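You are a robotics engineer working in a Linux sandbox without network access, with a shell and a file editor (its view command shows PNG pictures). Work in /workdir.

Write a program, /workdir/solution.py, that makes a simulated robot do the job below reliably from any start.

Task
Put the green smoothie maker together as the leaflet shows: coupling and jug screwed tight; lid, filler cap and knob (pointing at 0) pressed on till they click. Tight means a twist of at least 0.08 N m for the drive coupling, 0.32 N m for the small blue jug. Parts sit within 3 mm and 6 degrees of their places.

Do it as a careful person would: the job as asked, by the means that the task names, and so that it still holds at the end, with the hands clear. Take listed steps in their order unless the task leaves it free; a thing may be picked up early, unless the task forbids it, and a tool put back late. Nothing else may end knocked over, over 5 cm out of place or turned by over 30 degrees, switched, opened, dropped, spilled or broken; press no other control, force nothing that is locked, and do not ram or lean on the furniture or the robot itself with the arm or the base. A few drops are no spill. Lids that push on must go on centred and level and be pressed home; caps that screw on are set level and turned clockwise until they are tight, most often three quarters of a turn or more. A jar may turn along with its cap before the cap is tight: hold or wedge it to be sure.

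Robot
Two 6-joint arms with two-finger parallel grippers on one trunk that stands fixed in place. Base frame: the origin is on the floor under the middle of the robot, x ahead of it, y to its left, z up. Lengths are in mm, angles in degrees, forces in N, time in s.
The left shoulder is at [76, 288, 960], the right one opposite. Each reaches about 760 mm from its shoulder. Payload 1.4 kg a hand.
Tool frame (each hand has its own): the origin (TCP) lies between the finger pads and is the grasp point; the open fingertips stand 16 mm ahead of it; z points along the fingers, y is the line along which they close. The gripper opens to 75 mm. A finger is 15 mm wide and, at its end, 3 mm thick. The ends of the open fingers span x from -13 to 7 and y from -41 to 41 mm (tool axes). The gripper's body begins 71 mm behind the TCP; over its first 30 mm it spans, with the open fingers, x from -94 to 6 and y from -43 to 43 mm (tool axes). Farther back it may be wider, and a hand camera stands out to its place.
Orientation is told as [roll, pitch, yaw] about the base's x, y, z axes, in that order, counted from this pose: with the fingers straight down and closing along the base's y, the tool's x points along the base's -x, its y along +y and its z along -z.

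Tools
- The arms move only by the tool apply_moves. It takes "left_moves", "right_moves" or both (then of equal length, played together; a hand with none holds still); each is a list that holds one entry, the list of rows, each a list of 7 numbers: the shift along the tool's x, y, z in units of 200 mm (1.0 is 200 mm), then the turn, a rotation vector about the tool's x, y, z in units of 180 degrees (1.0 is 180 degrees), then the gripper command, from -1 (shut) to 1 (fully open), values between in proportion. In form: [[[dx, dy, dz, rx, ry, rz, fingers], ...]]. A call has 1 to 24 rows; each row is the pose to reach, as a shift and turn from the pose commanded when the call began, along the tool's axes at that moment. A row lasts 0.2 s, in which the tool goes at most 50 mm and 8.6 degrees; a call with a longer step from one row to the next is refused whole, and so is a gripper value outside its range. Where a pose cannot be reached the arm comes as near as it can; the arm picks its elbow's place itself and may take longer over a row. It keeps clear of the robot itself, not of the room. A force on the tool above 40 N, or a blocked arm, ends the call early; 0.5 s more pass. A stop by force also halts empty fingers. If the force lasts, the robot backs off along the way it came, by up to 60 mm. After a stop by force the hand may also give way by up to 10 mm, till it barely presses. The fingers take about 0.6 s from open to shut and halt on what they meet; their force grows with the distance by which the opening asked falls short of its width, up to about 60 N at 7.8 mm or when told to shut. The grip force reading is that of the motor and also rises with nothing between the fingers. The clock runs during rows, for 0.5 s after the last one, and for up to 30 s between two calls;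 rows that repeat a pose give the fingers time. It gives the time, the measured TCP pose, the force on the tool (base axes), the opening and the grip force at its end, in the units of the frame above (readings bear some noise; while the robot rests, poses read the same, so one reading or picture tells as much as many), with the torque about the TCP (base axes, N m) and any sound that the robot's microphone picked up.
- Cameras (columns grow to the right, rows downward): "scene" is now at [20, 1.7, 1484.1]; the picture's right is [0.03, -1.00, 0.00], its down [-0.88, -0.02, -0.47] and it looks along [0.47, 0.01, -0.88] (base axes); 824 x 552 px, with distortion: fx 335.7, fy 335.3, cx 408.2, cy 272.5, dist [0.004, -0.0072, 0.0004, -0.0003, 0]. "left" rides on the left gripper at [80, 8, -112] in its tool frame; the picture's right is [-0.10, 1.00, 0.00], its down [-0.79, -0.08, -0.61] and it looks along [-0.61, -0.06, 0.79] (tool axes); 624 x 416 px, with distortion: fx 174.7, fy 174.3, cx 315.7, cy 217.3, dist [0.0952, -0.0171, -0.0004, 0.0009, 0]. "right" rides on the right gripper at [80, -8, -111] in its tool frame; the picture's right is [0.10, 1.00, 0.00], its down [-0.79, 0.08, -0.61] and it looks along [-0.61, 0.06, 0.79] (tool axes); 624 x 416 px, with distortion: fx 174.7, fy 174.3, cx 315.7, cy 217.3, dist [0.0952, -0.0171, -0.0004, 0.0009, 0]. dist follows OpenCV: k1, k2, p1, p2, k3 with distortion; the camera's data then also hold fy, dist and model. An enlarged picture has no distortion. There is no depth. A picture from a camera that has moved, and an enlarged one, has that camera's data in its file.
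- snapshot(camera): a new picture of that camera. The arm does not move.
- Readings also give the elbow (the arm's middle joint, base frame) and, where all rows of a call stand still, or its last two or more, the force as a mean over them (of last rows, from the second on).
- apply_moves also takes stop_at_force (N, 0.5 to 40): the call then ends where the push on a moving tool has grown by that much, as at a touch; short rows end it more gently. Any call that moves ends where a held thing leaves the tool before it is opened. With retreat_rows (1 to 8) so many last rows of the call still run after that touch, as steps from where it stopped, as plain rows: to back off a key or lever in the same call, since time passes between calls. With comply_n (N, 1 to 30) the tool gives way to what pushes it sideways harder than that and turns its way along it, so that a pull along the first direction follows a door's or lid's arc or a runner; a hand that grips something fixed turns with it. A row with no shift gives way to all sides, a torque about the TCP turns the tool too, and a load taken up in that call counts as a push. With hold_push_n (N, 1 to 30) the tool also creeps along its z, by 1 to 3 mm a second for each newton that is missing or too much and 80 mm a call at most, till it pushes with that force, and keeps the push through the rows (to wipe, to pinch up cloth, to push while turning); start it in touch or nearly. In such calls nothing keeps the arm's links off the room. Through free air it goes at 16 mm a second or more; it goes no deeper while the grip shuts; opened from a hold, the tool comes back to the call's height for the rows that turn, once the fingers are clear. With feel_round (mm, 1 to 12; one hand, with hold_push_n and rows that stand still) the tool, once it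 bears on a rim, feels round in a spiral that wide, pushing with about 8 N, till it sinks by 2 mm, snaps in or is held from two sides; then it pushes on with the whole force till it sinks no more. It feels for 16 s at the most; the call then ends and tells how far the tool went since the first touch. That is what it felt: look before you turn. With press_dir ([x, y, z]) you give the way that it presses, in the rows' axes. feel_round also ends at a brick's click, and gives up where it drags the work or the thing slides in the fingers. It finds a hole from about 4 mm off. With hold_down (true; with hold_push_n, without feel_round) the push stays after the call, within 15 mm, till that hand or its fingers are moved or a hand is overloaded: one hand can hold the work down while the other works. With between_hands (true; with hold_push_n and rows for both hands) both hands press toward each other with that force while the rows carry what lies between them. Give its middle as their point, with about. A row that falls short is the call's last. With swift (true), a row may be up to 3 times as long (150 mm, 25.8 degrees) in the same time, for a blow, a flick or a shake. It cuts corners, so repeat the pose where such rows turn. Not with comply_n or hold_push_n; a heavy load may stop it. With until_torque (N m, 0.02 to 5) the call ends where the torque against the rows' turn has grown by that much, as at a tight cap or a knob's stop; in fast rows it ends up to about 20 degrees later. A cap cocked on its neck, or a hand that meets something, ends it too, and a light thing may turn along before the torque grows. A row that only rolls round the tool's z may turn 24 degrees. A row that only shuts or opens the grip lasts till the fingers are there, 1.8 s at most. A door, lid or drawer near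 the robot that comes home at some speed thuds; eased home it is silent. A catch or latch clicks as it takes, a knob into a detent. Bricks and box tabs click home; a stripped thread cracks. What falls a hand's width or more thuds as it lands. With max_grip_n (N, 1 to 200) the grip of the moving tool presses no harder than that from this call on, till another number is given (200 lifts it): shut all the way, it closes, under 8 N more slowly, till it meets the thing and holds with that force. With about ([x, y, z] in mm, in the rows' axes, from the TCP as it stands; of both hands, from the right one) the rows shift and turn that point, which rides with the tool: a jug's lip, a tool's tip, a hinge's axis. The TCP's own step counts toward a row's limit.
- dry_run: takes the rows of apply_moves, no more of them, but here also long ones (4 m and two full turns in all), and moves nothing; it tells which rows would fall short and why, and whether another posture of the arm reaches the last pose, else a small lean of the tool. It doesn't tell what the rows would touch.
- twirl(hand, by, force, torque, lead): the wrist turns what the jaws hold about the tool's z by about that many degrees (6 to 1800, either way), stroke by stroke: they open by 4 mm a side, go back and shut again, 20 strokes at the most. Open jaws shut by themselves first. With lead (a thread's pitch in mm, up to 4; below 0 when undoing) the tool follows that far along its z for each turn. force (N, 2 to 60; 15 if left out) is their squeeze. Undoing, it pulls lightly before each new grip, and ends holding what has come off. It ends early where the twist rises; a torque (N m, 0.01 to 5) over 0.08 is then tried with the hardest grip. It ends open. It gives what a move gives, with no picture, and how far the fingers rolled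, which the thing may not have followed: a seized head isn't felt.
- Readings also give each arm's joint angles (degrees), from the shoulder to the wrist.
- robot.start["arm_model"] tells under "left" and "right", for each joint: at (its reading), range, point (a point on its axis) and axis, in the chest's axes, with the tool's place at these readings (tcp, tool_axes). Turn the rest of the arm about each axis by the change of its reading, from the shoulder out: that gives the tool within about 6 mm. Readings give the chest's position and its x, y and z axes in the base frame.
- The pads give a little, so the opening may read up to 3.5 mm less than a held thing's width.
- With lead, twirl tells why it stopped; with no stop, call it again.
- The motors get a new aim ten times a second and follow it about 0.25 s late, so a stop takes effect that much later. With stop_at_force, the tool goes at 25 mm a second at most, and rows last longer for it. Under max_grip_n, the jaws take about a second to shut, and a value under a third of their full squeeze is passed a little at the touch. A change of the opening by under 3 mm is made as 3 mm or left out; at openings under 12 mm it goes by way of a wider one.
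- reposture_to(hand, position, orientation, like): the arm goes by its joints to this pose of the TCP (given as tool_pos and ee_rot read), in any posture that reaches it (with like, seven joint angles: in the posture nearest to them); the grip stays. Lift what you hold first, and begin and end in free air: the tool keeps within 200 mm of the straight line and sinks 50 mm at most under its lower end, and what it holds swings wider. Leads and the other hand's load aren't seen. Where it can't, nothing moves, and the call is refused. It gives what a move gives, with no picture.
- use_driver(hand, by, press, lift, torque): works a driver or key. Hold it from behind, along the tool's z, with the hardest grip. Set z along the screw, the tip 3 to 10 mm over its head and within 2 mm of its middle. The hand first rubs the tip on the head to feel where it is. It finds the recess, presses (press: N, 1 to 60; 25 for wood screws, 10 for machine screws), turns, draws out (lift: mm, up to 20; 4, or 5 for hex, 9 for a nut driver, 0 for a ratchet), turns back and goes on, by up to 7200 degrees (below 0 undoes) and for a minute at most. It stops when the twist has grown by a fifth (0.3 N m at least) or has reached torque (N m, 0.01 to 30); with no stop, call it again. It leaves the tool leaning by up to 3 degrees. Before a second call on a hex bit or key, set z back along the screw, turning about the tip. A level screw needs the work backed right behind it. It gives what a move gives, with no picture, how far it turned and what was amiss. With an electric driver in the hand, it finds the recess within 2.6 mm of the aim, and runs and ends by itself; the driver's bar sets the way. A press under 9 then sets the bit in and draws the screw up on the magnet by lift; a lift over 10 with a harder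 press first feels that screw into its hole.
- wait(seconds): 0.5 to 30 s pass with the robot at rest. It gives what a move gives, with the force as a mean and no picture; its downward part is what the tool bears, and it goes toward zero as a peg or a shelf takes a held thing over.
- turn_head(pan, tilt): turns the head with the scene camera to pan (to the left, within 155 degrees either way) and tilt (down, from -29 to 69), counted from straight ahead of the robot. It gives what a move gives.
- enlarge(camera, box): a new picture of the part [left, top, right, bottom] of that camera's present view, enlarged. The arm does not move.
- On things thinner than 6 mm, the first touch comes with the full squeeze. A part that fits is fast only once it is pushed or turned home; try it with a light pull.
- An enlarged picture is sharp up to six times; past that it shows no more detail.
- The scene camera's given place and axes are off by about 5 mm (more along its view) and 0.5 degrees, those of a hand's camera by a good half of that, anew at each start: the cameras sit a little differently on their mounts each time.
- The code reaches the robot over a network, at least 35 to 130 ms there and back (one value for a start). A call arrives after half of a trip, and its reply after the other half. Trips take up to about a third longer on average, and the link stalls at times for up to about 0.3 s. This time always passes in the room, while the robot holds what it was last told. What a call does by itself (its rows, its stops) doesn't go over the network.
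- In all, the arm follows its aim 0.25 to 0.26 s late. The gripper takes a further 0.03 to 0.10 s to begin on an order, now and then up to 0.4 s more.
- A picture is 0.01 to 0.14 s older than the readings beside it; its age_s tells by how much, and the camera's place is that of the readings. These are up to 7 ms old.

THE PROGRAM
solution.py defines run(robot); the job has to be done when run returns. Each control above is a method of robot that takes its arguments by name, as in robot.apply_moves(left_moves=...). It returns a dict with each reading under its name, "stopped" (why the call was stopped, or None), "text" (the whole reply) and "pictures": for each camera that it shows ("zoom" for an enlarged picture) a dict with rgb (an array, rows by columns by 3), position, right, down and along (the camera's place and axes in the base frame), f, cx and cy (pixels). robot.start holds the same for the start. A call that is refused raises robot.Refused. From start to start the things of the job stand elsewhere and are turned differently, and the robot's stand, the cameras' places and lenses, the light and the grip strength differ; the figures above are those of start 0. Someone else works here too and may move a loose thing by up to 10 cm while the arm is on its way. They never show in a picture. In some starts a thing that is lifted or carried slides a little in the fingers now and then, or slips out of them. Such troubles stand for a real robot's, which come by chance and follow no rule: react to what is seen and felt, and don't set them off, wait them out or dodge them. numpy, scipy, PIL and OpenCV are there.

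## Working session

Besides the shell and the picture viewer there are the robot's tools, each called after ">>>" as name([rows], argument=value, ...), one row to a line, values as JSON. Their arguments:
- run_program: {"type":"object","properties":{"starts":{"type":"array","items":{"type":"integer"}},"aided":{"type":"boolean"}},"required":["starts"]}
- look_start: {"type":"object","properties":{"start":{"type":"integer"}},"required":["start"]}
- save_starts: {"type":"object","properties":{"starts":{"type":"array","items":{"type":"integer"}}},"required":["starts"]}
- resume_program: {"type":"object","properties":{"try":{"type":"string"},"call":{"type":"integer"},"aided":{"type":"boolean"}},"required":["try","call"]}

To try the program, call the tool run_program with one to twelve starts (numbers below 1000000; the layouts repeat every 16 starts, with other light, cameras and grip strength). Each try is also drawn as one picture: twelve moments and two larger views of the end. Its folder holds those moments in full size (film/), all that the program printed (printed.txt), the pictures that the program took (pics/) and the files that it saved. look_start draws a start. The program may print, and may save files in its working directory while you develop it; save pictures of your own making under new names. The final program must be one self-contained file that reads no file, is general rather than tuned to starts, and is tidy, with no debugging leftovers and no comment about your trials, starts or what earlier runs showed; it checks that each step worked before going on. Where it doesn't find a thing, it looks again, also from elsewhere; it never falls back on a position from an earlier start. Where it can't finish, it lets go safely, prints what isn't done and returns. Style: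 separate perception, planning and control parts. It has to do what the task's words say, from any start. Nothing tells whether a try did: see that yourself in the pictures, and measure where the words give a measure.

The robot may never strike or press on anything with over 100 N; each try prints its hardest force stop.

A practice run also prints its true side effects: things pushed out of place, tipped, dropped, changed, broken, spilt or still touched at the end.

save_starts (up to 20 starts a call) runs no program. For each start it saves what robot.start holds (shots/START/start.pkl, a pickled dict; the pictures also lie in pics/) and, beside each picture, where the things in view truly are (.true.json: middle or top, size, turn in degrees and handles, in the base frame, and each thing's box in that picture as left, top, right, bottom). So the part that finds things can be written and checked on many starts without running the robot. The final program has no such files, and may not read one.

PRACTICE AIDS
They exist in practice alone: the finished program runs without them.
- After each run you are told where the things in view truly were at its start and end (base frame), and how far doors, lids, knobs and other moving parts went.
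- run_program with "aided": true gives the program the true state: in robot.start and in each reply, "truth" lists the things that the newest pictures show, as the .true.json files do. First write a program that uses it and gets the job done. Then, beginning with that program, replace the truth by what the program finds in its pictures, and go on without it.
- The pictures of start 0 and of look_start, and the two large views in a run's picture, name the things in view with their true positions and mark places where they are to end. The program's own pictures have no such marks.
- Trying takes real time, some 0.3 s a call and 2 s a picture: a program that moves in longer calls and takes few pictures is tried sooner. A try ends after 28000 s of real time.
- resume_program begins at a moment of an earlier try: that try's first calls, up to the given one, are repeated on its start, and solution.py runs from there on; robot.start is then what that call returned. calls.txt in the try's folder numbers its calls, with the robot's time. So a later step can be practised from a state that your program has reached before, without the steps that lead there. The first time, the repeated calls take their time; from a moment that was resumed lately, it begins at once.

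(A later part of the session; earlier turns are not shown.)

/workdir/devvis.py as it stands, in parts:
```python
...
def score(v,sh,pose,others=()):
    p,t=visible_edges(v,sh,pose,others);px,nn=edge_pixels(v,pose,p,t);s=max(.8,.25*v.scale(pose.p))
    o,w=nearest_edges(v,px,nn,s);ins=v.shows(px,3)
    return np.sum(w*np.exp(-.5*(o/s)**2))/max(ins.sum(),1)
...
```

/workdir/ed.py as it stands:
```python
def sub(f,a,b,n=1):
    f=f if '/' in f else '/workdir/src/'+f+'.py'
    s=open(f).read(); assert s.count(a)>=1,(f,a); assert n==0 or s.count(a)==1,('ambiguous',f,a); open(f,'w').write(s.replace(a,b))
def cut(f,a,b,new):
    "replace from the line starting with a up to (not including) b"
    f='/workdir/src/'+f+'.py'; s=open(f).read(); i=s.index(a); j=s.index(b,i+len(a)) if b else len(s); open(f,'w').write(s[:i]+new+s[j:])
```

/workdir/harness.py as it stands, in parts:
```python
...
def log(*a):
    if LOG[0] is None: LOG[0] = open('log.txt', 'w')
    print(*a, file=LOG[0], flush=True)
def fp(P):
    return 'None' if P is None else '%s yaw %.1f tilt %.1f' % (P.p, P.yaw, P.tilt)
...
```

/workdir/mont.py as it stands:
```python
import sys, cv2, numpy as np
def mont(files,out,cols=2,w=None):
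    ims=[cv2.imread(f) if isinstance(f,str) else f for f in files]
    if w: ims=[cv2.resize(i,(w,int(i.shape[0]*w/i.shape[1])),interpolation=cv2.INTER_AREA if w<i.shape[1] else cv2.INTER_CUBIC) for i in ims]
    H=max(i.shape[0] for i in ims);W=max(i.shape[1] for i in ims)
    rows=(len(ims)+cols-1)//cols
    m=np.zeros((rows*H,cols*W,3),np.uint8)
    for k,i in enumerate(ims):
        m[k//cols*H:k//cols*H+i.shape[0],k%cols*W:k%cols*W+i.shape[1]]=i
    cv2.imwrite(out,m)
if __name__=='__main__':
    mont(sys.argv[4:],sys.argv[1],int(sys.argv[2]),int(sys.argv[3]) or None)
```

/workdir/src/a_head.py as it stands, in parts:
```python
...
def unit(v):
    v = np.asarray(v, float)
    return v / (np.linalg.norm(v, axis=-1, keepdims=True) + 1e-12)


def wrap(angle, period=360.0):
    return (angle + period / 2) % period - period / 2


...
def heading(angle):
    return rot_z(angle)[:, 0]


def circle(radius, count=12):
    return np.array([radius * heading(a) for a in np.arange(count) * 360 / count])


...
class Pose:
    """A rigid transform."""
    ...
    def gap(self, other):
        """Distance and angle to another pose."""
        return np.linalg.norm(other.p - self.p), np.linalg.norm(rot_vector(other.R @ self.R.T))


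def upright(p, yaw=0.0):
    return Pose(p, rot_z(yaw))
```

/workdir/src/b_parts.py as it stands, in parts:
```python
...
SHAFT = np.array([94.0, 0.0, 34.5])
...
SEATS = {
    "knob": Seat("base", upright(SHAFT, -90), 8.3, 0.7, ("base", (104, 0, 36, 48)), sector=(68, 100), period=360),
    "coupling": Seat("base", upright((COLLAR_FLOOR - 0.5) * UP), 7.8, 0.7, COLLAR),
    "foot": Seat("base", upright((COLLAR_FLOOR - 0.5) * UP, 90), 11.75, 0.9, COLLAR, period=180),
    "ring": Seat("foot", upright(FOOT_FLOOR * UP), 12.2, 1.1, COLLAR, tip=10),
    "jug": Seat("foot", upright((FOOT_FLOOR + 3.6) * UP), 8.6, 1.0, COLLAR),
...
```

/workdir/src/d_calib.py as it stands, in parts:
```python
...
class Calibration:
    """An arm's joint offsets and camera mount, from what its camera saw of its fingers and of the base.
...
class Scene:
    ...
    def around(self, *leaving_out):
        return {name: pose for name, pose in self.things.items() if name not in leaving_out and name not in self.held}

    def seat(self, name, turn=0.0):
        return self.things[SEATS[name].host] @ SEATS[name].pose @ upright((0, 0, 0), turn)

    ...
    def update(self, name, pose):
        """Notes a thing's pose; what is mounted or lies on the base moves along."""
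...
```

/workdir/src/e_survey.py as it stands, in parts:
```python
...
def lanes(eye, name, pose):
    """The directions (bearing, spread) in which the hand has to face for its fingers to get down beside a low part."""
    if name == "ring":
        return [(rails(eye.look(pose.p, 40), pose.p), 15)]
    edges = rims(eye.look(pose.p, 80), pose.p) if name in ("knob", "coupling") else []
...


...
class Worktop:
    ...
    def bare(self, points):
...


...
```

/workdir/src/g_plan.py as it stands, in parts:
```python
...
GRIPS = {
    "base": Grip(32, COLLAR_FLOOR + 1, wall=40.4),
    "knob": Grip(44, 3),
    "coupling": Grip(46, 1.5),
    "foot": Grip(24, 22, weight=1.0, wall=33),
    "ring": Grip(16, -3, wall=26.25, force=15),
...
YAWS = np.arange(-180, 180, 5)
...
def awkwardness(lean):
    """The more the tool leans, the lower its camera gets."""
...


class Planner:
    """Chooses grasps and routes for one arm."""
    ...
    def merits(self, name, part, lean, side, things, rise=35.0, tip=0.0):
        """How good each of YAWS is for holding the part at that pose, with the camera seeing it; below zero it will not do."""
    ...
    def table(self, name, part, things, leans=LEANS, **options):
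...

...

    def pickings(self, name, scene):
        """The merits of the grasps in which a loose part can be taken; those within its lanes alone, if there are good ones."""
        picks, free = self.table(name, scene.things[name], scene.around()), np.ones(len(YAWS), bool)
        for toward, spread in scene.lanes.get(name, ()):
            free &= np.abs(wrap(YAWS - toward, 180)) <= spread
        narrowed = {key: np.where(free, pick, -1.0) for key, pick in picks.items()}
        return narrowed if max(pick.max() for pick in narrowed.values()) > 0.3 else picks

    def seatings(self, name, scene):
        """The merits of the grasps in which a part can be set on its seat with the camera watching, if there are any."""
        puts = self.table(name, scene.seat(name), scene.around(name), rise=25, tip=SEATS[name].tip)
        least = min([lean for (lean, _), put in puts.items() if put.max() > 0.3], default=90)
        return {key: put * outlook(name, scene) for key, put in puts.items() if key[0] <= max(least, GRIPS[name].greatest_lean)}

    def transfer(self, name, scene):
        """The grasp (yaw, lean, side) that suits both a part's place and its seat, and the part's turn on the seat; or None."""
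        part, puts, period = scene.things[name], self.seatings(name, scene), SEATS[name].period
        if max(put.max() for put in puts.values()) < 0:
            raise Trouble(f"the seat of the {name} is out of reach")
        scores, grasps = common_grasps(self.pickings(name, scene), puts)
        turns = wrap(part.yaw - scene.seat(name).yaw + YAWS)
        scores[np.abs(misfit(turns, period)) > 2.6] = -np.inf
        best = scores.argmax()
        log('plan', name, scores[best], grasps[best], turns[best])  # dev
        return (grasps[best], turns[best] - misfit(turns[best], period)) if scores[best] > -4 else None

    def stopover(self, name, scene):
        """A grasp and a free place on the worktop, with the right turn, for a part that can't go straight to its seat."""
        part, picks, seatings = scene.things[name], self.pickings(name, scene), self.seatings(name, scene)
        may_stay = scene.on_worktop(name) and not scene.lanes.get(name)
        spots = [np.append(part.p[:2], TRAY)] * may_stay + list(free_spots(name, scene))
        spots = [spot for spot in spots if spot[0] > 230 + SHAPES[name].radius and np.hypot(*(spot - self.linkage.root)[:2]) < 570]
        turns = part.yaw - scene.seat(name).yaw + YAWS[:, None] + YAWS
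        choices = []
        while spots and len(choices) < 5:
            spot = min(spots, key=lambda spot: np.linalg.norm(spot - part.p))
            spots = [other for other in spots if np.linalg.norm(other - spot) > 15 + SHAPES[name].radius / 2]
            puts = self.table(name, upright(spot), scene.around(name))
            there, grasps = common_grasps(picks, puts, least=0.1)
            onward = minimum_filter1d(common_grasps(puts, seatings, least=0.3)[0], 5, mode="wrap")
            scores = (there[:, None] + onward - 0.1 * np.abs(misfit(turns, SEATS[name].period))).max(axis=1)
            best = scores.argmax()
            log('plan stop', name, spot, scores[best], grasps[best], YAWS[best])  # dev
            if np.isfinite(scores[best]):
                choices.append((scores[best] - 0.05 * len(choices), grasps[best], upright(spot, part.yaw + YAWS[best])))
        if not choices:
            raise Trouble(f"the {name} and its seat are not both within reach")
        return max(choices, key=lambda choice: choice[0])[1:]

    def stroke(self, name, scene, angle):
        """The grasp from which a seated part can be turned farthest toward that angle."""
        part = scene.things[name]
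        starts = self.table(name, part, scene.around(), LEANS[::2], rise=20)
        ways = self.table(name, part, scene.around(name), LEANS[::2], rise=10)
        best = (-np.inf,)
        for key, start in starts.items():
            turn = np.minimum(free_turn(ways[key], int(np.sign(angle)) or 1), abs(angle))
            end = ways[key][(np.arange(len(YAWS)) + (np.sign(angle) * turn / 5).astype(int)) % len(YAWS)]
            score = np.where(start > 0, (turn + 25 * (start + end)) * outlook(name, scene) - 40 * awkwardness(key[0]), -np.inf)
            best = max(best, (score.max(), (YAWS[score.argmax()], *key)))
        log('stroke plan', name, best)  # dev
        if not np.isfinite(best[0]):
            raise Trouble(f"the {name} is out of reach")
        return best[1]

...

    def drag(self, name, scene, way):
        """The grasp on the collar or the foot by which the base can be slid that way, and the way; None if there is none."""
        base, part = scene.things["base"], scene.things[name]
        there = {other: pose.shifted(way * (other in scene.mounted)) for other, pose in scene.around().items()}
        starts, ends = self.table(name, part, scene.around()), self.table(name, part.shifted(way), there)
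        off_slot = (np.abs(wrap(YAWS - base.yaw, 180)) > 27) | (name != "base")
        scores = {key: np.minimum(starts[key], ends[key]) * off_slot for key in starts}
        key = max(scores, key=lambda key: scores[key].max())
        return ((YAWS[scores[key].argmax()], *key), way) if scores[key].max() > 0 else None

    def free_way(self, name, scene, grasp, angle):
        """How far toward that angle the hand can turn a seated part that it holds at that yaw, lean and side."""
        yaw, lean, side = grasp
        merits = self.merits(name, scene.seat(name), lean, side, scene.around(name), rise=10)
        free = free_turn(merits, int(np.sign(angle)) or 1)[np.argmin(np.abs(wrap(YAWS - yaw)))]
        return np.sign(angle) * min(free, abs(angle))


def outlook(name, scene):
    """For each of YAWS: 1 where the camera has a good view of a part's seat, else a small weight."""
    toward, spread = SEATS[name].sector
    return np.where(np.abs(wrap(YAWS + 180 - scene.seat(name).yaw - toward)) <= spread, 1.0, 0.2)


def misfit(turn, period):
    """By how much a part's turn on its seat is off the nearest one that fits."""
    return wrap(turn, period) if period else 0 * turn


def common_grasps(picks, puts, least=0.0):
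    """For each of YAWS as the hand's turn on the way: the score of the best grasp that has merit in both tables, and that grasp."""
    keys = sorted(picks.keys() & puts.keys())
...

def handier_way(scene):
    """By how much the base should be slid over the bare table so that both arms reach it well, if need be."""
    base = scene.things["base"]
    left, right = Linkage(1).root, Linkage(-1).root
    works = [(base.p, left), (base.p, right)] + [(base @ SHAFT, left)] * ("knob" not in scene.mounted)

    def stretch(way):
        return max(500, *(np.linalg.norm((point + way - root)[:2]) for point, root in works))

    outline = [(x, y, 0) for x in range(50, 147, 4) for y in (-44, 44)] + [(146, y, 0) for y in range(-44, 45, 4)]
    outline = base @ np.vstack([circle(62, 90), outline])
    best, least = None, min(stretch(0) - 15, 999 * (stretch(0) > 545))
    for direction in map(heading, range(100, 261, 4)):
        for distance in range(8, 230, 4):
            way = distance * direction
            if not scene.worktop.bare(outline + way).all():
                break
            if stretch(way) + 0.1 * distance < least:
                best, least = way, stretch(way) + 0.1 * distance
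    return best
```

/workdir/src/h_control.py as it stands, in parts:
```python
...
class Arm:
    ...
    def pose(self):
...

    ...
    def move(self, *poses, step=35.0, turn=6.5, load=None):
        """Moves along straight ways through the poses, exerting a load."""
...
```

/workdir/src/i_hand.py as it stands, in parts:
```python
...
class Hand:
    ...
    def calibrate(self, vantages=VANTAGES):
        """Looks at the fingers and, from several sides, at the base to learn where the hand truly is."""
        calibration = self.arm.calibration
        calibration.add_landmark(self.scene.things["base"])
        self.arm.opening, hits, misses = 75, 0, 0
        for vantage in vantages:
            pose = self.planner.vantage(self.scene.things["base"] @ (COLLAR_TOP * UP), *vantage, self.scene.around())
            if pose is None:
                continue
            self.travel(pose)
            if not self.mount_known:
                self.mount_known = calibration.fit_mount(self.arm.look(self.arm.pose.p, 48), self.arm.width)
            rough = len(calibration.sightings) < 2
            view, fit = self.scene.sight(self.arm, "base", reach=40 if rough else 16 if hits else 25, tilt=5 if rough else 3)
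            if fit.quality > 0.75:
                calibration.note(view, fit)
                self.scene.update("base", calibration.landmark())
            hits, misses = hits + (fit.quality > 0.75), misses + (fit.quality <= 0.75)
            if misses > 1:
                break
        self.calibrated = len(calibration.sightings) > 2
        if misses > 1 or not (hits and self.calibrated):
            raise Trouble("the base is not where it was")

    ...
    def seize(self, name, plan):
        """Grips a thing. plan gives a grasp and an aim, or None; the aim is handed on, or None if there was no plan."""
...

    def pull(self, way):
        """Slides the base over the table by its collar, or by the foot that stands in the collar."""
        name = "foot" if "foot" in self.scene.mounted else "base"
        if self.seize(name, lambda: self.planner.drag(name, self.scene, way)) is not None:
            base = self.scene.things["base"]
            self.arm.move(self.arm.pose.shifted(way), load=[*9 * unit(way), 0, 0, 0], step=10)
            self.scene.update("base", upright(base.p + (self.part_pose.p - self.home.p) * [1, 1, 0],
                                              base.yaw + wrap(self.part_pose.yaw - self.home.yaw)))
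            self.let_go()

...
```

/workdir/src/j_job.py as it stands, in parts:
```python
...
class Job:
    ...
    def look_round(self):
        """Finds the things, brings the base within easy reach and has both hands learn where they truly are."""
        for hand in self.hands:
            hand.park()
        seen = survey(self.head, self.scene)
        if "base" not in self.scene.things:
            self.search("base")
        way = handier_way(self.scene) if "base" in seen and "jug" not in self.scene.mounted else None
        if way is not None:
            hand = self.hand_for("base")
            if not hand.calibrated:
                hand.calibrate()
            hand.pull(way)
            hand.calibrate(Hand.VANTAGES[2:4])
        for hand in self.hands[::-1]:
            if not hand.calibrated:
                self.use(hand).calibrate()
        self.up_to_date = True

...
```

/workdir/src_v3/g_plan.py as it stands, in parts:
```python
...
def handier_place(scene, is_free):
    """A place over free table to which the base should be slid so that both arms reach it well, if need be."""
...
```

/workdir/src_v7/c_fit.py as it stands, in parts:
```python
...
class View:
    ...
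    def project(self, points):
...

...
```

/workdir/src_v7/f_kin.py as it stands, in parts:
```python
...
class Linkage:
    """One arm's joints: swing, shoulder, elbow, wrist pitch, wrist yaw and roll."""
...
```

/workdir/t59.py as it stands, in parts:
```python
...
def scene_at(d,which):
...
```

View /workdir/runs/035_start169/film.png

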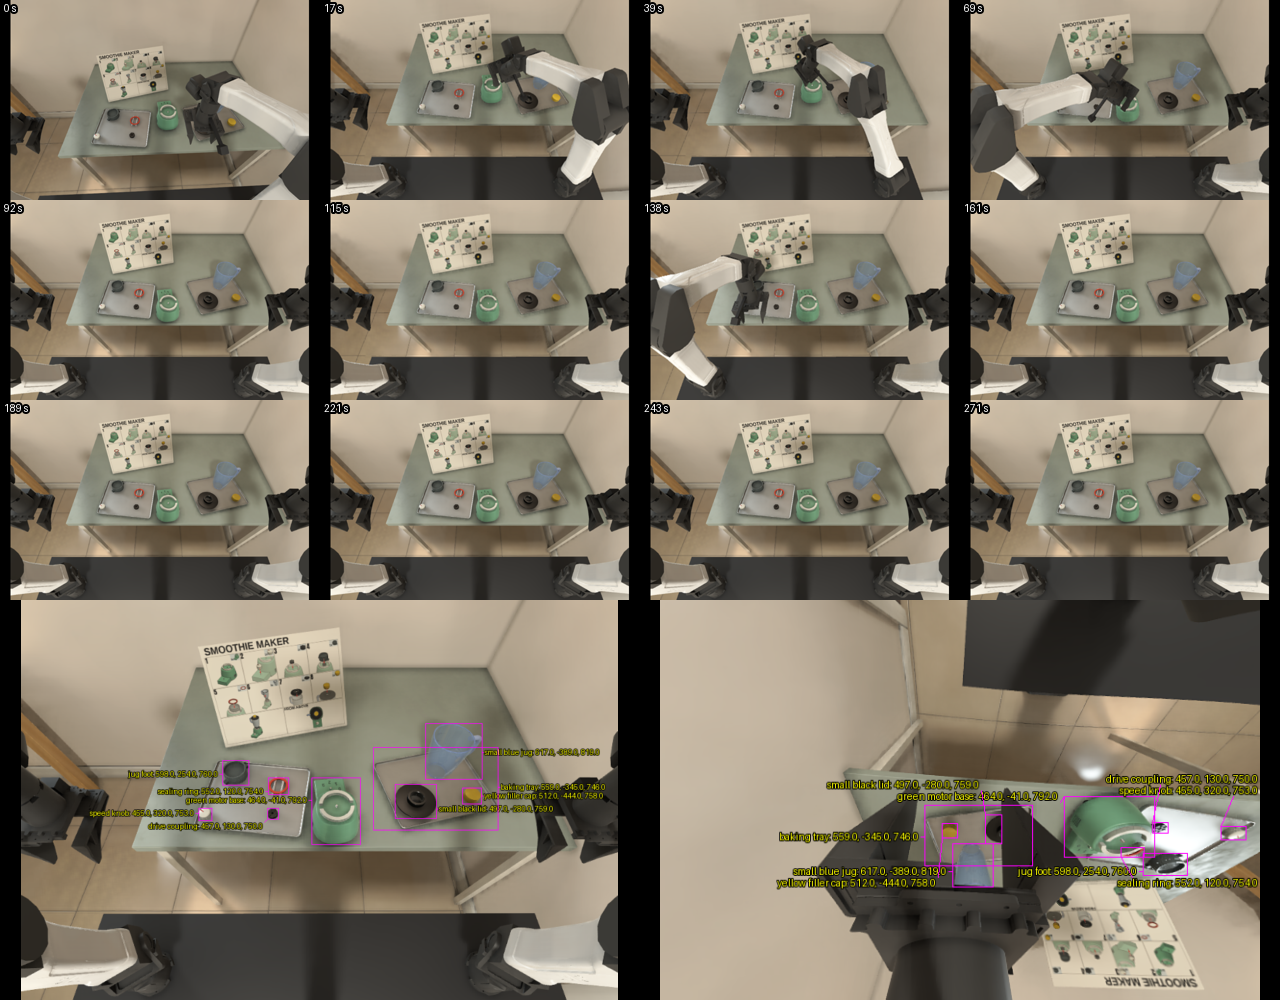

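```bash
cd /workdir; cat > t63.py <<'E'
from t59 import *
S,v=scene_at('runs/035_start169',1)
P=Planner(Calibration(1,Pose()))
for p,y in (((429,-46),6),((429,-60),16),((429,-70),26),((429,-85),31),((429,-95),36),((440,-85),31),((429,-120),50)):
    S.things['base']=upright([*p,740],y)
    T=P.seatings('knob',S)
    print(p,y,{int(k[0]):(round(float(m.max()),2),int(YAWS[m.argmax()])) for k,m in T.items() if m.max()>0.25})
S,v=scene_at('runs/035_start169',0)
print(fp(S.things['base']),handier_way(S))
im=v.rgb[...,::-1].copy(); im[S.worktop.covered>0]=(im[S.worktop.covered>0]*.5+[120,0,120]).astype(np.uint8)
outline = [(x, y, 0) for x in range(50, 147, 4) for y in (-44, 44)] + [(146, y, 0) for y in range(-44, 45, 4)]
outline = np.vstack([circle(62, 90), outline])
for (p,y),c in zip((((429,-46),6),((429,-85),31)),((0,255,0),(0,255,255))):
    for u in v.project(upright([*p,740],y)@outline).astype(int): cv2.circle(im,tuple(u),1,c,-1)
cv2.imwrite('/tmp/m.png',im)
E
python3 t63.py | cut -c1-260
```

```text
(429, -46) 6 {-45: (0.39, 80), -40: (0.56, 80), -35: (0.56, 80), -30: (0.49, 80), -25: (0.37, 80), 45: (0.51, -100), 50: (0.72, -100), 55: (0.79, -100), 60: (0.69, -100)}
(429, -60) 16 {-45: (0.39, 80), -40: (0.56, 80), -35: (0.57, 80), -30: (0.56, 80), -25: (0.54, 80), -20: (0.34, 80), 40: (0.66, -95), 45: (0.73, -95), 50: (0.87, -100), 55: (0.97, -100), 60: (0.86, -100)}
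(429, -70) 26 {35: (0.48, -100), 40: (0.79, -100), 45: (0.97, -100), 50: (1.1, -100), 55: (1.17, -100), 60: (0.88, -80)}
(429, -85) 31 {35: (0.71, -95), 40: (0.92, -100), 45: (1.1, -100), 50: (1.2, -100), 55: (1.18, -95), 60: (0.99, -80)}
(429, -95) 36 {35: (0.81, -95), 40: (1.09, -100), 45: (1.22, -100), 50: (1.2, -95), 55: (1.19, -90), 60: (0.94, -85)}
(440, -85) 31 {35: (0.47, -95), 40: (0.83, -95), 45: (0.97, -95), 50: (1.2, -100), 55: (1.18, -95), 60: (0.89, -75)}
(429, -120) 50 {25: (0.56, -95), 30: (1.06, -95), 35: (1.26, -100), 40: (1.25, -95), 45: (1.24, -85), 50: (1.23, -80), 55: (1.21, -75), 60: (1.12, -90)}
[549.  -77.2 740. ] yaw 5.3 tilt 0.0 [-121.3   25.8    0. ]
```

View /tmp/m.png

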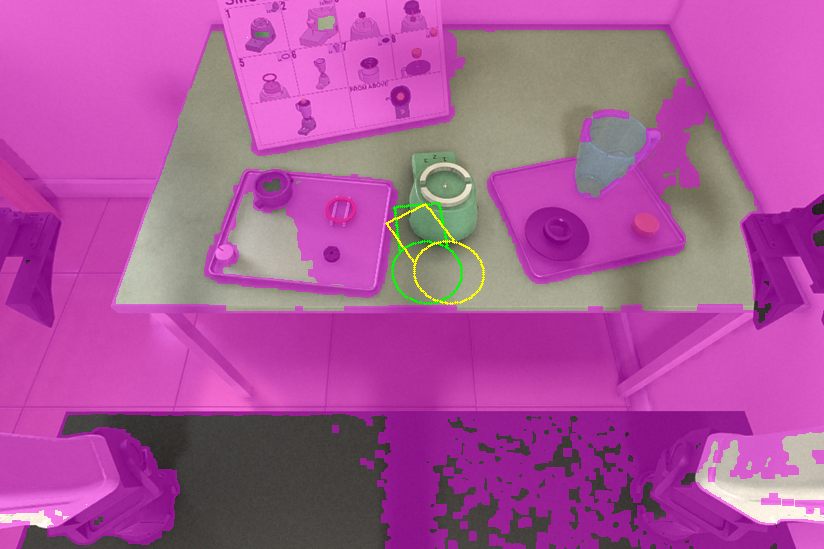

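```bash
cd /workdir; sed -n 30,115p src/a_head.py; python3 - <<'E'
from ed import *
cut('g_plan','def handier_way(scene):',None,'''def handier_place(scene):
    """Where the base should be slid over the bare table so that both arms reach it well; None if it may stay."""
    base = scene.things["base"]
    left, right = Linkage(1).root, Linkage(-1).root
    wrists = SHAFT + 100 * np.array([heading(angle) for angle in (-74, 0, 74)])

    def stretch(pose):
        knob = np.linalg.norm((pose @ wrists - left)[:, :2], axis=1).min() + 45
        return max(500, knob * ("knob" not in scene.mounted), *(np.hypot(*(pose.p - root)[:2]) for root in (left, right)))

    def cost(pose):
        distance, turn = base.gap(pose)
        return stretch(pose) + 0.1 * distance + 0.4 * turn

    if stretch(base) < 545:
        return None
    outline = [(x, y, 0) for x in range(50, 147, 4) for y in (-44, 44)] + [(146, y, 0) for y in range(-44, 45, 4)]
    outline = np.vstack([circle(62, 90), outline])
    places = [upright(base.p + distance * heading(direction), base.yaw + turn) for direction in range(100, 261, 4)
              for distance in range(8, 230, 4) for turn in (0, -10, 10, -25, 25)]
    for place in sorted(places, key=cost):
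        if cost(place) > cost(base) - 15:
            return None
        if all(scene.worktop.bare(base.toward(place, share) @ outline).all() for share in np.linspace(1, 0.1, 19)):
            return place
    return None
''')
cut('g_plan','    def drag(self, name, scene, way):','    def free_way','''    def drag(self, name, scene, change):
        """The grasp on the collar or the foot by which the base can be slid as asked, and that change; None if there is none."""
        base, part = scene.things["base"], scene.things[name]
        there = {other: change @ pose if other in scene.mounted else pose for other, pose in scene.around().items()}
        starts, ends = self.table(name, part, scene.around()), self.table(name, change @ part, there)
        off_slot = (np.abs(wrap(YAWS - base.yaw, 180)) > 27) | (name != "base")
        scores = {key: np.minimum(starts[key], np.roll(ends[key], -round(change.yaw / 5))) * off_slot for key in starts}
        key = max(scores, key=lambda key: scores[key].max())
        return ((YAWS[scores[key].argmax()], *key), change) if scores[key].max() > 0 else None

''')
cut('g_plan','    def pickings(self, name, scene):','    def transfer','''    def pickings(self, name, scene):
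        """The merits of the grasps in which a loose part can be taken, within its lanes."""
        free = [np.abs(wrap(YAWS - toward, 180)) <= spread for toward, spread in scene.lanes.get(name, ())]
        return narrowed(self.table(name, scene.things[name], scene.around()), lambda lean: np.all(free, axis=0))

    def seatings(self, name, scene):
        """The merits of the grasps in which a part can be set on its seat with the camera watching."""
        puts = self.table(name, scene.seat(name), scene.around(name), rise=25, tip=SEATS[name].tip)
        least = min([lean for (lean, _), put in puts.items() if put.max() > 0.3], default=90)
        return narrowed(puts, lambda lean: outlook(name, scene) & (lean <= max(least, GRIPS[name].greatest_lean)))

''')
cut('g_plan','def outlook(name, scene):','def misfit','''def outlook(name, scene):
    """For each of YAWS, whether the camera has a good view of a part's seat."""
    toward, spread = SEATS[name].sector
    return np.abs(wrap(YAWS + 180 - scene.seat(name).yaw - toward)) <= spread


def narrowed(table, allowed):
    """A table of merits with only the yaws that are allowed at each lean, unless no good grasp is left then."""
    kept = {key: np.where(allowed(key[0]), merits, -1.0) for key, merits in table.items()}
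    return kept if max(merits.max() for merits in kept.values()) > 0.3 else table


''')
sub('g_plan','''            score = np.where(start > 0, (turn + 25 * (start + end)) * outlook(name, scene) - 40 * awkwardness(key[0]), -np.inf)
''','''            score = (turn + 25 * (start + end)) * np.where(outlook(name, scene), 1, 0.2) - 40 * awkwardness(key[0])
            score[start <= 0] = -np.inf
''')
sub('g_plan','common_grasps(puts, seatings, least=0.3)','common_grasps(puts, seatings, least=0.15)')
cut('i_hand','    def pull(self, way):','            self.scene.update("base"','''    def pull(self, place):
        """Slides the base over the table to that pose by its collar, or by the foot that stands in the collar."""
        name = "foot" if "foot" in self.scene.mounted else "base"
        change = place @ self.scene.things["base"].inv
        if self.seize(name, lambda: self.planner.drag(name, self.scene, change)) is not None:
            base = self.scene.things["base"]
            self.arm.move(change @ self.arm.pose, load=[*9 * unit(place.p - base.p), 0, 0, 0], step=10, turn=3)
''')
sub('j_job','''        way = handier_way(self.scene) if "base" in seen and "jug" not in self.scene.mounted else None
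        if way is not None:''','''        place = handier_place(self.scene) if "base" in seen and "jug" not in self.scene.mounted else None
        if place:''')
sub('j_job','hand.pull(way)','hand.pull(place)')
E
./build.sh harness.py dev_run.py; cat > t64.py <<'E'
from t59 import *
import time
for d in sorted(glob.glob('runs/03[15]_start*')):
    S,v=scene_at(d,0)
    t=time.time(); p=handier_place(S); b=S.things['base']
    L=[l for l in open(d+'/log.txt') if l.startswith('gauge')]
    e=[l for l in open(d+'/log.txt') if l.startswith('look base')][-1]
    print(d[5:],int(d[-3:])%16,b.p[:2],round(b.yaw),'->',None if p is None else (p.p[:2],round(wrap(p.yaw-b.yaw))),'%.1fs'%(time.time()-t),'was',e.split('true base')[1][:16])
E
python3 t64.py
```

```text
def unit(v):
    v = np.asarray(v, float)
    return v / (np.linalg.norm(v, axis=-1, keepdims=True) + 1e-12)


def wrap(angle, period=360.0):
    return (angle + period / 2) % period - period / 2


def rot(vector):
    return Rotation.from_rotvec(np.radians(np.asarray(vector, float))).as_matrix()


def rot_vector(matrix):
    return np.degrees(Rotation.from_matrix(matrix).as_rotvec())


def rot_z(angle):
    c, s = np.cos(np.radians(angle)), np.sin(np.radians(angle))
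    return np.array([[c, -s, 0], [s, c, 0], [0, 0, 1.0]])


def rot_between(a, b):
    axis = np.cross(a, b)
    return rot(unit(axis) * np.degrees(np.arctan2(np.linalg.norm(axis), np.dot(a, b))))


def heading(angle):
    return rot_z(angle)[:, 0]


def circle(radius, count=12):
    return np.array([radius * heading(a) for a in np.arange(count) * 360 / count])


def bearing(v):
    return np.degrees(np.arctan2(v[1], v[0]))


class Pose:
    """A rigid transform."""

    def __init__(self, p=(0, 0, 0), R=None):
        self.p = np.array(p, float)
        self.R = np.eye(3) if R is None else np.array(R, float)

    def __matmul__(self, other):
        if isinstance(other, Pose):
            return Pose(self.p + self.R @ other.p, self.R @ other.R)
        return np.asarray(other, float) @ self.R.T + self.p

    @property
    def inv(self):
        return Pose(-self.R.T @ self.p, self.R.T)

    @property
    def yaw(self):
        return bearing(rot_between(self.R[:, 2], UP) @ self.R[:, 0])

    @property
    def tilt(self):
        return np.degrees(np.arccos(np.clip(self.R[2, 2], -1, 1)))

    def shifted(self, by):
        return Pose(self.p + by, self.R)

    def raised(self, by):
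        return self.shifted(UP * by)

    def turned(self, vector, about):
        R = rot(vector)
        return Pose(about + R @ (self.p - about), R @ self.R)

    def toward(self, other, share):
        turn = rot((1 - share) * rot_vector(self.R @ other.R.T))
        return Pose(self.p + share * (other.p - self.p), turn @ other.R)

    def gap(self, other):
        """Distance and angle to another pose."""
        return np.linalg.norm(other.p - self.p), np.linalg.norm(rot_vector(other.R @ self.R.T))


def upright(p, yaw=0.0):
    return Pose(p, rot_z(yaw))

built 2292Traceback (most recent call last):
  File "/workdir/t64.py", line 4, in <module>
    S,v=scene_at(d,0)
        ~~~~~~~~^^^^^
  File "/workdir/t59.py", line 18, in scene_at
    v.pose=v.pose.shifted(S.things['base'].p-pb)
                          ~~~~~~~~^^^^^^^^
KeyError: 'base'
```

```bash
cd /workdir; sed -i 's/^    S,v=scene_at(d,0)/    try: S,v=scene_at(d,0)\n    except KeyError: print(d, "no base"); continue/' t64.py; python3 t64.py; head -8 runs/031_start144/log.txt | cut -c1-200
```

```text
runs/031_start144 no base
031_start145 1 [644.9  -8.4] -176 -> (array([513.2,   0.8]), 0) 1.3s was  [512.5   0.9 74
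031_start146 2 [437.8 -11.9] 50 -> None 0.0s was  [433.8 -19.  74
031_start147 3 [388.1 -56.1] 42 -> None 0.0s was  [384.6 -51.8 74
031_start148 4 [ 531.9 -114.8] 175 -> (array([510.5, -91. ]), 0) 2.3s was  [ 520.  -152.2 
031_start149 5 [530. -94.] -178 -> None 2.2s was  [511.  -89.8 74
031_start150 6 [540.3   4.1] -164 -> (array([460.5,  -1.5]), 0) 0.9s was  [472.2 -15.1 74
031_start151 7 [572.1 -20.2] 173 -> (array([523.2,  -2.4]), 0) 1.6s was  [518.   -9.2 74
031_start154 10 [543.9   0.2] -176 -> (array([463.9,   0.2]), 0) 1.0s was  [490.4  15.5 74
031_start155 11 [ 531.2 -124.5] -172 -> (array([521.3, -94.1]), 0) 2.1s was  [513.5 -90.1 74
031_start156 12 [560.2   5.8] 178 -> (array([464.4,  -0.9]), 0) 1.2s was  [466.5   5.8 74
031_start159 15 [449.3 -16.3] -148 -> None 0.0s was  [497.    9.2 74
035_start160 0 [457.8 -11. ] -146 -> None 0.0s was  [453.4   0.3 74
035_start162 2 [442.4 -23.2] 50 -> None 0.0s was  [434.7 -20.8 74
035_start163 3 [381.9 -52.7] 42 -> None 0.0s was  [384.6 -51.8 74
035_start164 4 [ 537.9 -111.8] 175 -> (array([520.7, -89.7]), 0) 2.3s was  [523.2 -84.3 74
035_start165 5 [ 520.6 -111.8] -178 -> None 2.3s was  [511.4 -90.5 74
035_start167 7 [564.6 -21.5] 173 -> (array([517.1,  -0.3]), 0) 1.7s was  [521.7  -7.4 74
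035_start168 8 [567.4  46.9] -173 -> (array([502.7,  -0.1]), -10) 1.5s was  [520.1   2.6 74
035_start169 9 [549.  -77.2] 5 -> (array([ 427.7, -103. ]), 25) 1.3s was  [428.7 -44.7 74
035_start171 11 [ 531.  -109.3] -172 -> (array([517. , -80.5]), 0) 2.2s was  [509.  -74.8 74
035_start173 13 [626.9  51.8] -176 -> (array([519.2,  20.9]), 0) 1.5s was  [515.5  13.6 74
runs/035_start174 no base
035_start175 15 [452.9  -9. ] -148 -> None 0.0s was  [448.4 -12.7 74
  #1 t3.8 apply  l rows 16 p[ 228.4  431.8 1002. ] F[ 2.1 -0.2  0.7] T[0.03, 0.02, 0.0] w75.2/0 
  #2 t5.2 apply  r rows 4 p[ 231.  -429.5 1001.1] F[ 0.4 -1.6  0.6] T[-0.02, -0.01, 0.02] w75.2/0 
  #3 t6.4 turn_ {'pan': 0, 'tilt': 57} 
find base [410. -54.] [460.5  -3.  737.9] yaw -144.0 tilt 0.7 q 0.49 true base [454.4  -1.1 740. ] yaw -146.0 tilt 0
find base [671. 567.] [714.3 621.2 739.9] yaw 36.7 tilt 0.1 q 0.00 true base [454.4  -1.1 740. ] yaw -146.0 tilt 0
find jug [ 806. -222.] [ 726.9 -195.3  749.8] yaw -35.9 tilt 0.5 q 0.86 true jug [ 712.6 -195.4  744. ] yaw -36.0 tilt 0
find lid [ 578. -201.] [ 579.1 -200.8  750.1] yaw 0.0 tilt 0.5 q 0.90 true lid [ 569. -201.  744.] yaw -36.0 tilt 0
find cap [ 704. -321.] [ 701.4 -320.1  746.2] yaw -0.0 tilt 0.3 q 0.95 true cap [ 685. -318.  744.] yaw -36.0 tilt 0
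```

```bash
cd /workdir; cat > lr.sh <<'E'
#!/bin/bash
# lr.sh run pattern before after [nth] [width]
n=$(grep -n "$2" runs/$1/log.txt | sed -n ${5:-1}p | cut -d: -f1); sed -n $((n-$3)),$((n+$4))p runs/$1/log.txt | sed -e 's/np.float64//g; s/np.int64//g; s/array//g; s/  */ /g; s/\[ /[/g; s/apply l rows/L/; s/apply r rows/R/; s/ T\[[^]]*\]//' | cut -c1-${6:-160}
E
chmod +x lr.sh; ./lr.sh 035_start171 "TROUBLE ring" 16 62
```

```text
look foot [512.3 -78.1 832.2] yaw -79.1 tilt 0.1 q 0.80 301 moved [1.3 -0.8 0.5] true foot [510. -75. 832.] yaw -80.0 tilt 0
examine foot [1. 1.1 0.5] yaw 0.8 tilt 0.0 foot [510. -75. 832.] yaw -80.0 tilt 0 base [509. -74.8 740. ] yaw -170.0 tilt 0
DONE foot
plan ring 1.0386144316182402 ((-10), (35), 1) 54.10241067722771
 #406 t488.1 L 18 p[553.8 119.1 802. ] F[0.8 -0.3 1.3] w16.0/0 
look ring [561.4 82.4 751.3] yaw -0.0 tilt 0.3 q 0.85 329 moved [-1.5 -7.3 0.3] true ring [560. 82. 752.] yaw -88.0 tilt 0
 #408 t489.2 L 1 p[559.2 108.5 777.8] F[-3.1 1.6 0.3] w16.0/0 
look ring [560.9 82.5 751.5] yaw -0.0 tilt 0.4 q 0.85 290 moved [-0.5 0. 0.2] true ring [560. 82. 752.] yaw -88.0 tilt 0
 #410 t490.4 L 2 p[560.6 104.3 770.3] F[-0.3 0.8 1. ] w16.0/0 
 #411 t491.2 L 1 p[561.5 106.7 769.9] F[-1.2 0. 0.8] w16.0/0 
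 #412 t492.0 L 1 p[564. 106.1 769.7] F[-2.5 1.3 2.4] w16.0/0 
 #413 t492.8 L 1 p[564. 106.4 769.5] F[-3.1 0.9 2.3] w16.0/0 
 #414 t493.6 L 1 p[563.5 105.6 769.2] F[-2.7 1.4 3.1] w16.0/0 
 #415 t494.3 L 1 p[563.6 106. 769.2] F[-3. 0.6 4.7] w16.0/0 
 #416 t495.2 L 1 p[563. 105.1 771. ] F[-0.2 1.3 -0.9] w16.0/0 
reach ring [0.8 -3.8 5.1]
TROUBLE ring the fingers do not get down to the ring
 #417 t496.4 L 3 p[563.2 105.1 795.7] F[0.7 0.1 -1.5] w16.0/0 
 #418 t501.6 L 23 p[229.4 431.1 999.7] F[0.6 0. -0.2] w16.0/0 
 #419 t502.7 turn_ {'pan': 0, 'tilt': 57} 
find base [511. -77.6] [512.9 -67.5 738.1] yaw -169.5 tilt 0.2 q 0.88 true base [509. -74.8 740. ] yaw -170.0 tilt 0
find jug [562.9 -414.4] [562.9 -414.4 740.7] yaw -95.6 tilt 0.4 q 0.86 true jug [554.6 -419.7 744. ] yaw -97.0 tilt 0
find lid [483.5 -290.6] [483.5 -290.6 742.4] yaw -0.0 tilt 0.4 q 0.95 true lid [478. -297. 744.] yaw -97.0 tilt 0
find cap [441.4 -450.8] [441.4 -450.7 741.5] yaw -5.0 tilt 0.2 q 0.99 true cap [434. -456. 744.] yaw -97.0 tilt 0
find ring [560.9 82.5] [563.1 89.7 752.7] yaw -0.0 tilt 0.1 q 0.95 true ring [561. 82. 752.] yaw -88.0 tilt 0
lanes ring [(3, 15)]
plan ring 1.1859210514669993 ((-10), (30), -1) 58.671474295455994
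 #428 t514.1 L 24 p[545.8 103.8 822.5] F[-0.4 -0.3 -0.9] w16.0/0 
 #429 t515.3 L 3 p[543.6 61.6 805.8] F[-3.1 1.6 -0.9] w16.0/0 
look ring [562. 82.4 751.1] yaw -0.0 tilt 0.3 q 0.89 329 moved [-1.2 -7.3 0.1] true ring [561. 82. 752.] yaw -88.0 tilt 0
 #431 t516.5 L 1 p[551.1 54.1 779.6] F[-2.9 2.3 0.1] w16.0/0 
look ring [561.1 82.1 751.5] yaw -0.0 tilt 0.3 q 0.85 294 moved [-0.9 -0.3 0.3] true ring [561. 82. 752.] yaw -88.0 tilt 0
 #433 t517.8 L 2 p[550.9 54.8 773.6] F[-0.7 -0.1 0.7] w16.0/0 
 #434 t518.5 L 1 p[551.9 54.5 771. ] F[-0.6 -0.4 -0.3] w16.0/0 
 #435 t519.5 L 1 p[554.6 55.8 769.8] F[-1.7 1.1 1.9] w16.0/0 
 #436 t520.3 L 1 p[554.8 56.3 769.8] F[-0.7 -0.1 2.4] w16.0/0 
 #437 t521.1 L 1 p[555. 56.7 769.8] F[-0.2 0.3 2.9] w16.0/0 
 #438 t521.9 L 1 p[555. 57.2 769.3] F[-2.7 1.6 3.2] w16.0/0 
 #439 t522.7 L 1 p[554.8 55.1 770.8] F[1.4 -1.3 1.2] w16.0/0 
reach ring [2.2 0. 4.4]
 #440 t524.1 apply {'max_grip_n': 15} l rows 1 p[553.5 55.9 770. ] F[0.7 -0.4 0.4] w0.0/20 
look ring [560.9 79.6 751.5] yaw -0.0 tilt 0.6 q 0.20 260 moved [-0.2 -2.6 0. ] true ring [561. 78. 744.] yaw -88.0 tilt 29
 #442 t526.0 L 3 p[553.5 55.9 770. ] F[1.3 0.5 -0.6] w0.0/20 
look ring [576.2 94.4 769.8] yaw 0.2 tilt 19.5 q 0.59 107 moved [15.1 12.3 18.3] true ring [561. 78. 744.] yaw -88.0 tilt 29
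TROUBLE ring the ring is not where it was
 #444 t527.7 L 1 p[553.8 54.8 770.4] F[0.9 -0.2 -0.5] w23.9/0 
 #445 t533.1 L 24 p[318.5 417.3 973.4] F[1.5 -0.1 1. ] w23.9/0 
 #446 t534.5 L 4 p[227.5 430. 1001.8] F[-0.5 0.4 1. ] w23.9/0 
 #447 t535.6 turn_ {'pan': 0, 'tilt': 57} 
find base [512.9 -67.5] [512.9 -67.6 738. ] yaw -169.5 tilt 0.3 q 0.88 true base [509. -74.8 740. ] yaw -170.0 tilt 0
find jug [562.9 -414.4] [563. -414.5 740.7] yaw -95.7 tilt 0.4 q 0.86 true jug [554.6 -419.7 744. ] yaw -97.0 tilt 0
find lid [483.5 -290.6] [483.5 -290.6 742.5] yaw -0.0 tilt 0.4 q 0.94 true lid [478. -297. 744.] yaw -97.0 tilt 0
find cap [441.4 -450.7] [441.4 -450.8 741.5] yaw -4.5 tilt 0.2 q 0.99 true cap [434. -456. 744.] yaw -97.0 tilt 0
find ring [561.1 82.1] [565.9 97.4 752.8] yaw -0.0 tilt 0.1 q 0.94 true ring [563. 90. 752.] yaw -94.0 tilt 0
lanes ring [(3, 15)]
 #456 t542.9 L 14 p[281.5 189.5 934.9] F[-0.2 -0.1 -0.5] w75.1/0 
find ring [560. 90.] [561.9 89.9 748.1] yaw -0.0 tilt 0.7 q 0.94 true ring [563. 90. 752.] yaw -94.0 tilt 0
lanes ring [(3, 15)]
plan ring 1.1843969772202827 ((-10), (30), -1) 58.69600891996197
 #460 t549.3 L 14 p[547.1 60. 805.9] F[-0.9 0.6 -0.1] w18.0/0 
look ring [564.4 90. 751.4] yaw -0.0 tilt 0.3 q 0.89 329 moved [2.5 0.1 0.4] true ring [563. 90. 752.] yaw -94.0 tilt 0
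 #462 t550.8 L 1 p[554.9 62. 778. ] F[-1.7 0.8 0.1] w14.9/0 
look ring [564.1 90.1 751.6] yaw -0.0 tilt 0.3 q 0.86 285 moved [-0.3 0.1 0.2] true ring [563. 90. 752.] yaw -94.0 tilt 0
 #464 t552.0 L 2 p[556.8 64.1 770.8] F[0.7 -1.1 -1. ] w14.9/0 
 #465 t553.0 L 1 p[557.2 61.2 771.1] F[0.4 -0.3 -0.4] w14.9/0 
 #466 t553.7 L 1 p[557.7 62. 770.1] F[1.3 -0.4 1.9] w14.9/0 
 #467 t554.5 L 1 p[557.8 62.5 769.8] F[-1.9 0.1 2.8] w14.9/0 
 #468 t555.3 L 1 p[558.1 63.2 769.4] F[-3.2 0.8 2.8] w14.9/0 
 #469 t556.1 L 1 p[558.2 63.5 769.5] F[-1.6 0. 2.9] w14.9/0 
 #470 t556.9 L 1 p[558.7 61.3 771.4] F[0.8 0.5 -0.1] w14.9/0 
reach ring [2.7 -2.7 4.8]
TROUBLE ring the fingers do not get down to the ring
 #471 t558.1 L 3 p[558.8 60.9 795.1] F[1.5 0.1 -1.1] w14.9/0 
 #472 t563.5 L 24 p[317.9 419.8 979.9] F[1.1 0.8 0.1] w14.9/0 
 #473 t564.9 L 4 p[227.8 430.8 1002.1] F[0.4 0.3 1.3] w14.9/0 
 #474 t566.0 turn_ {'pan': 0, 'tilt': 57} 
find base [512.9 -67.6] [513. -67.6 738. ] yaw -169.5 tilt 0.2 q 0.88 true base [509. -74.8 740. ] yaw -170.0 tilt 0
find jug [563. -414.5] [562.9 -414.4 740.8] yaw -95.7 tilt 0.4 q 0.00 true jug [554.6 -419.7 744. ] yaw -97.0 tilt 0
find jug [605. -456.] [563. -414.4 740.8] yaw -95.7 tilt 0.4 q 0.00 true jug [554.6 -419.7 744. ] yaw -97.0 tilt 0
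```

```bash
cd /workdir; ls runs/035_start171/dbg | grep "ring.jpg" | head -20 | tr '\n' ' '; fs=$(ls runs/035_start171/dbg/*_ring.jpg | head -8); python3 mont.py /tmp/m.png 4 400 $fs; grep -h "^reach ring" runs/03[15]*/log.txt | tr -s ' ' | tr '\n' ';'; grep -h "^plan ring\|lanes ring" runs/035*/log.txt | sed -e 's/np.float64//g; s/np.int64//g' | uniq | grep -B1 "^plan" | grep -v "^--" | cut -c1-50 | paste - - | head -20
```

```text
005_findring.jpg 030_findring.jpg 093_ring.jpg 094_ring.jpg 099_findring.jpg 100_ring.jpg 101_ring.jpg 102_ring.jpg 103_ring.jpg 108_findring.jpg 109_findring.jpg 110_ring.jpg 111_ring.jpg 118_findring.jpg 119_ring.jpg 120_ring.jpg 121_ring.jpg 122_ring.jpg 124_ring.jpg 126_ring.jpg reach ring [-0.2 1.2 2.4];reach ring [ 0.3 -0.9 1. ];reach ring [ 0.7 -0.5 3.3];reach ring [0.6 0. 2.3];reach ring [ 0.1 -0.3 2.6];reach ring [-0.1 2.7 3.2];reach ring [ 1.2 -1. 2.8];reach ring [ 2.7 -0.9 3.9];reach ring [ 0.7 -0.1 3.6];reach ring [ 4.8 -5.9 7.9];reach ring [2. 0.1 2.9];reach ring [0.3 0.1 0.3];reach ring [-1. 0.3 1.4];reach ring [ 0.7 -0.5 3.9];reach ring [-1.5 0.2 4. ];reach ring [-1.9 0.7 2.5];reach ring [-2.3 0.5 3.4];reach ring [-0.1 2.8 3.1];reach ring [0.8 0. 3.4];reach ring [-0.3 0.2 3.2];reach ring [ 1.9 -1.7 4.2];reach ring [ 1.9 -1. 3.6];reach ring [0.9 0.6 0.8];reach ring [0.3 0.2 0.3];reach ring [ 0.8 -3.8 5.1];reach ring [2.2 0. 4.4];reach ring [ 2.7 -2.7 4.8];reach ring [ 1.7 -0.5 4.1];reach ring [ 0.4 0.5 -0. ];reach ring [0.4 3.2 1.1];reach ring [-0.5 0.2 3.3];lanes ring [(45, 15)]	plan ring 1.3745493213378857 ((30), (10), -1) -0.8
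lanes ring [(48, 15)]	plan ring 1.3729078657457043 ((35), (15), -1) -34.
lanes ring [(45, 15)]	plan ring 1.378791720069632 ((30), (10), -1) -26.1
lanes ring [(3, 15)]	plan ring 0.6740800271681109 ((-10), (40), 1) 70.5
lanes ring [(0, 15)]	plan ring 0.6645671675286704 ((-15), (40), 1) 56.6
plan ring 0.664492894270525 ((-15), (40), 1) 56.64	lanes ring [(3, 15)]
plan ring 1.3574991308750524 ((-10), (25), 1) -102	lanes ring [(0, 15)]
plan ring 1.3574113693596452 ((-10), (25), 1) 55.8	lanes ring [(3, 15)]
plan ring 1.0386144316182402 ((-10), (35), 1) 54.1	lanes ring [(3, 15)]
plan ring 1.1859210514669993 ((-10), (30), -1) 58.	lanes ring [(3, 15)]
plan ring 1.1843969772202827 ((-10), (30), -1) 58.	lanes ring [(3, 15)]
plan ring 1.1824406761059048 ((-10), (30), -1) 58.	lanes ring [(177, 15)]
plan ring 1.3575080628818932 ((-5), (25), 1) 58.71	lanes ring [(3, 15)]
plan ring 1.380064693536002 ((-10), (15), 1) -136.	lanes ring [(45, 15)]
plan ring 1.37532852062322 ((30), (15), -1) 173.16	
```

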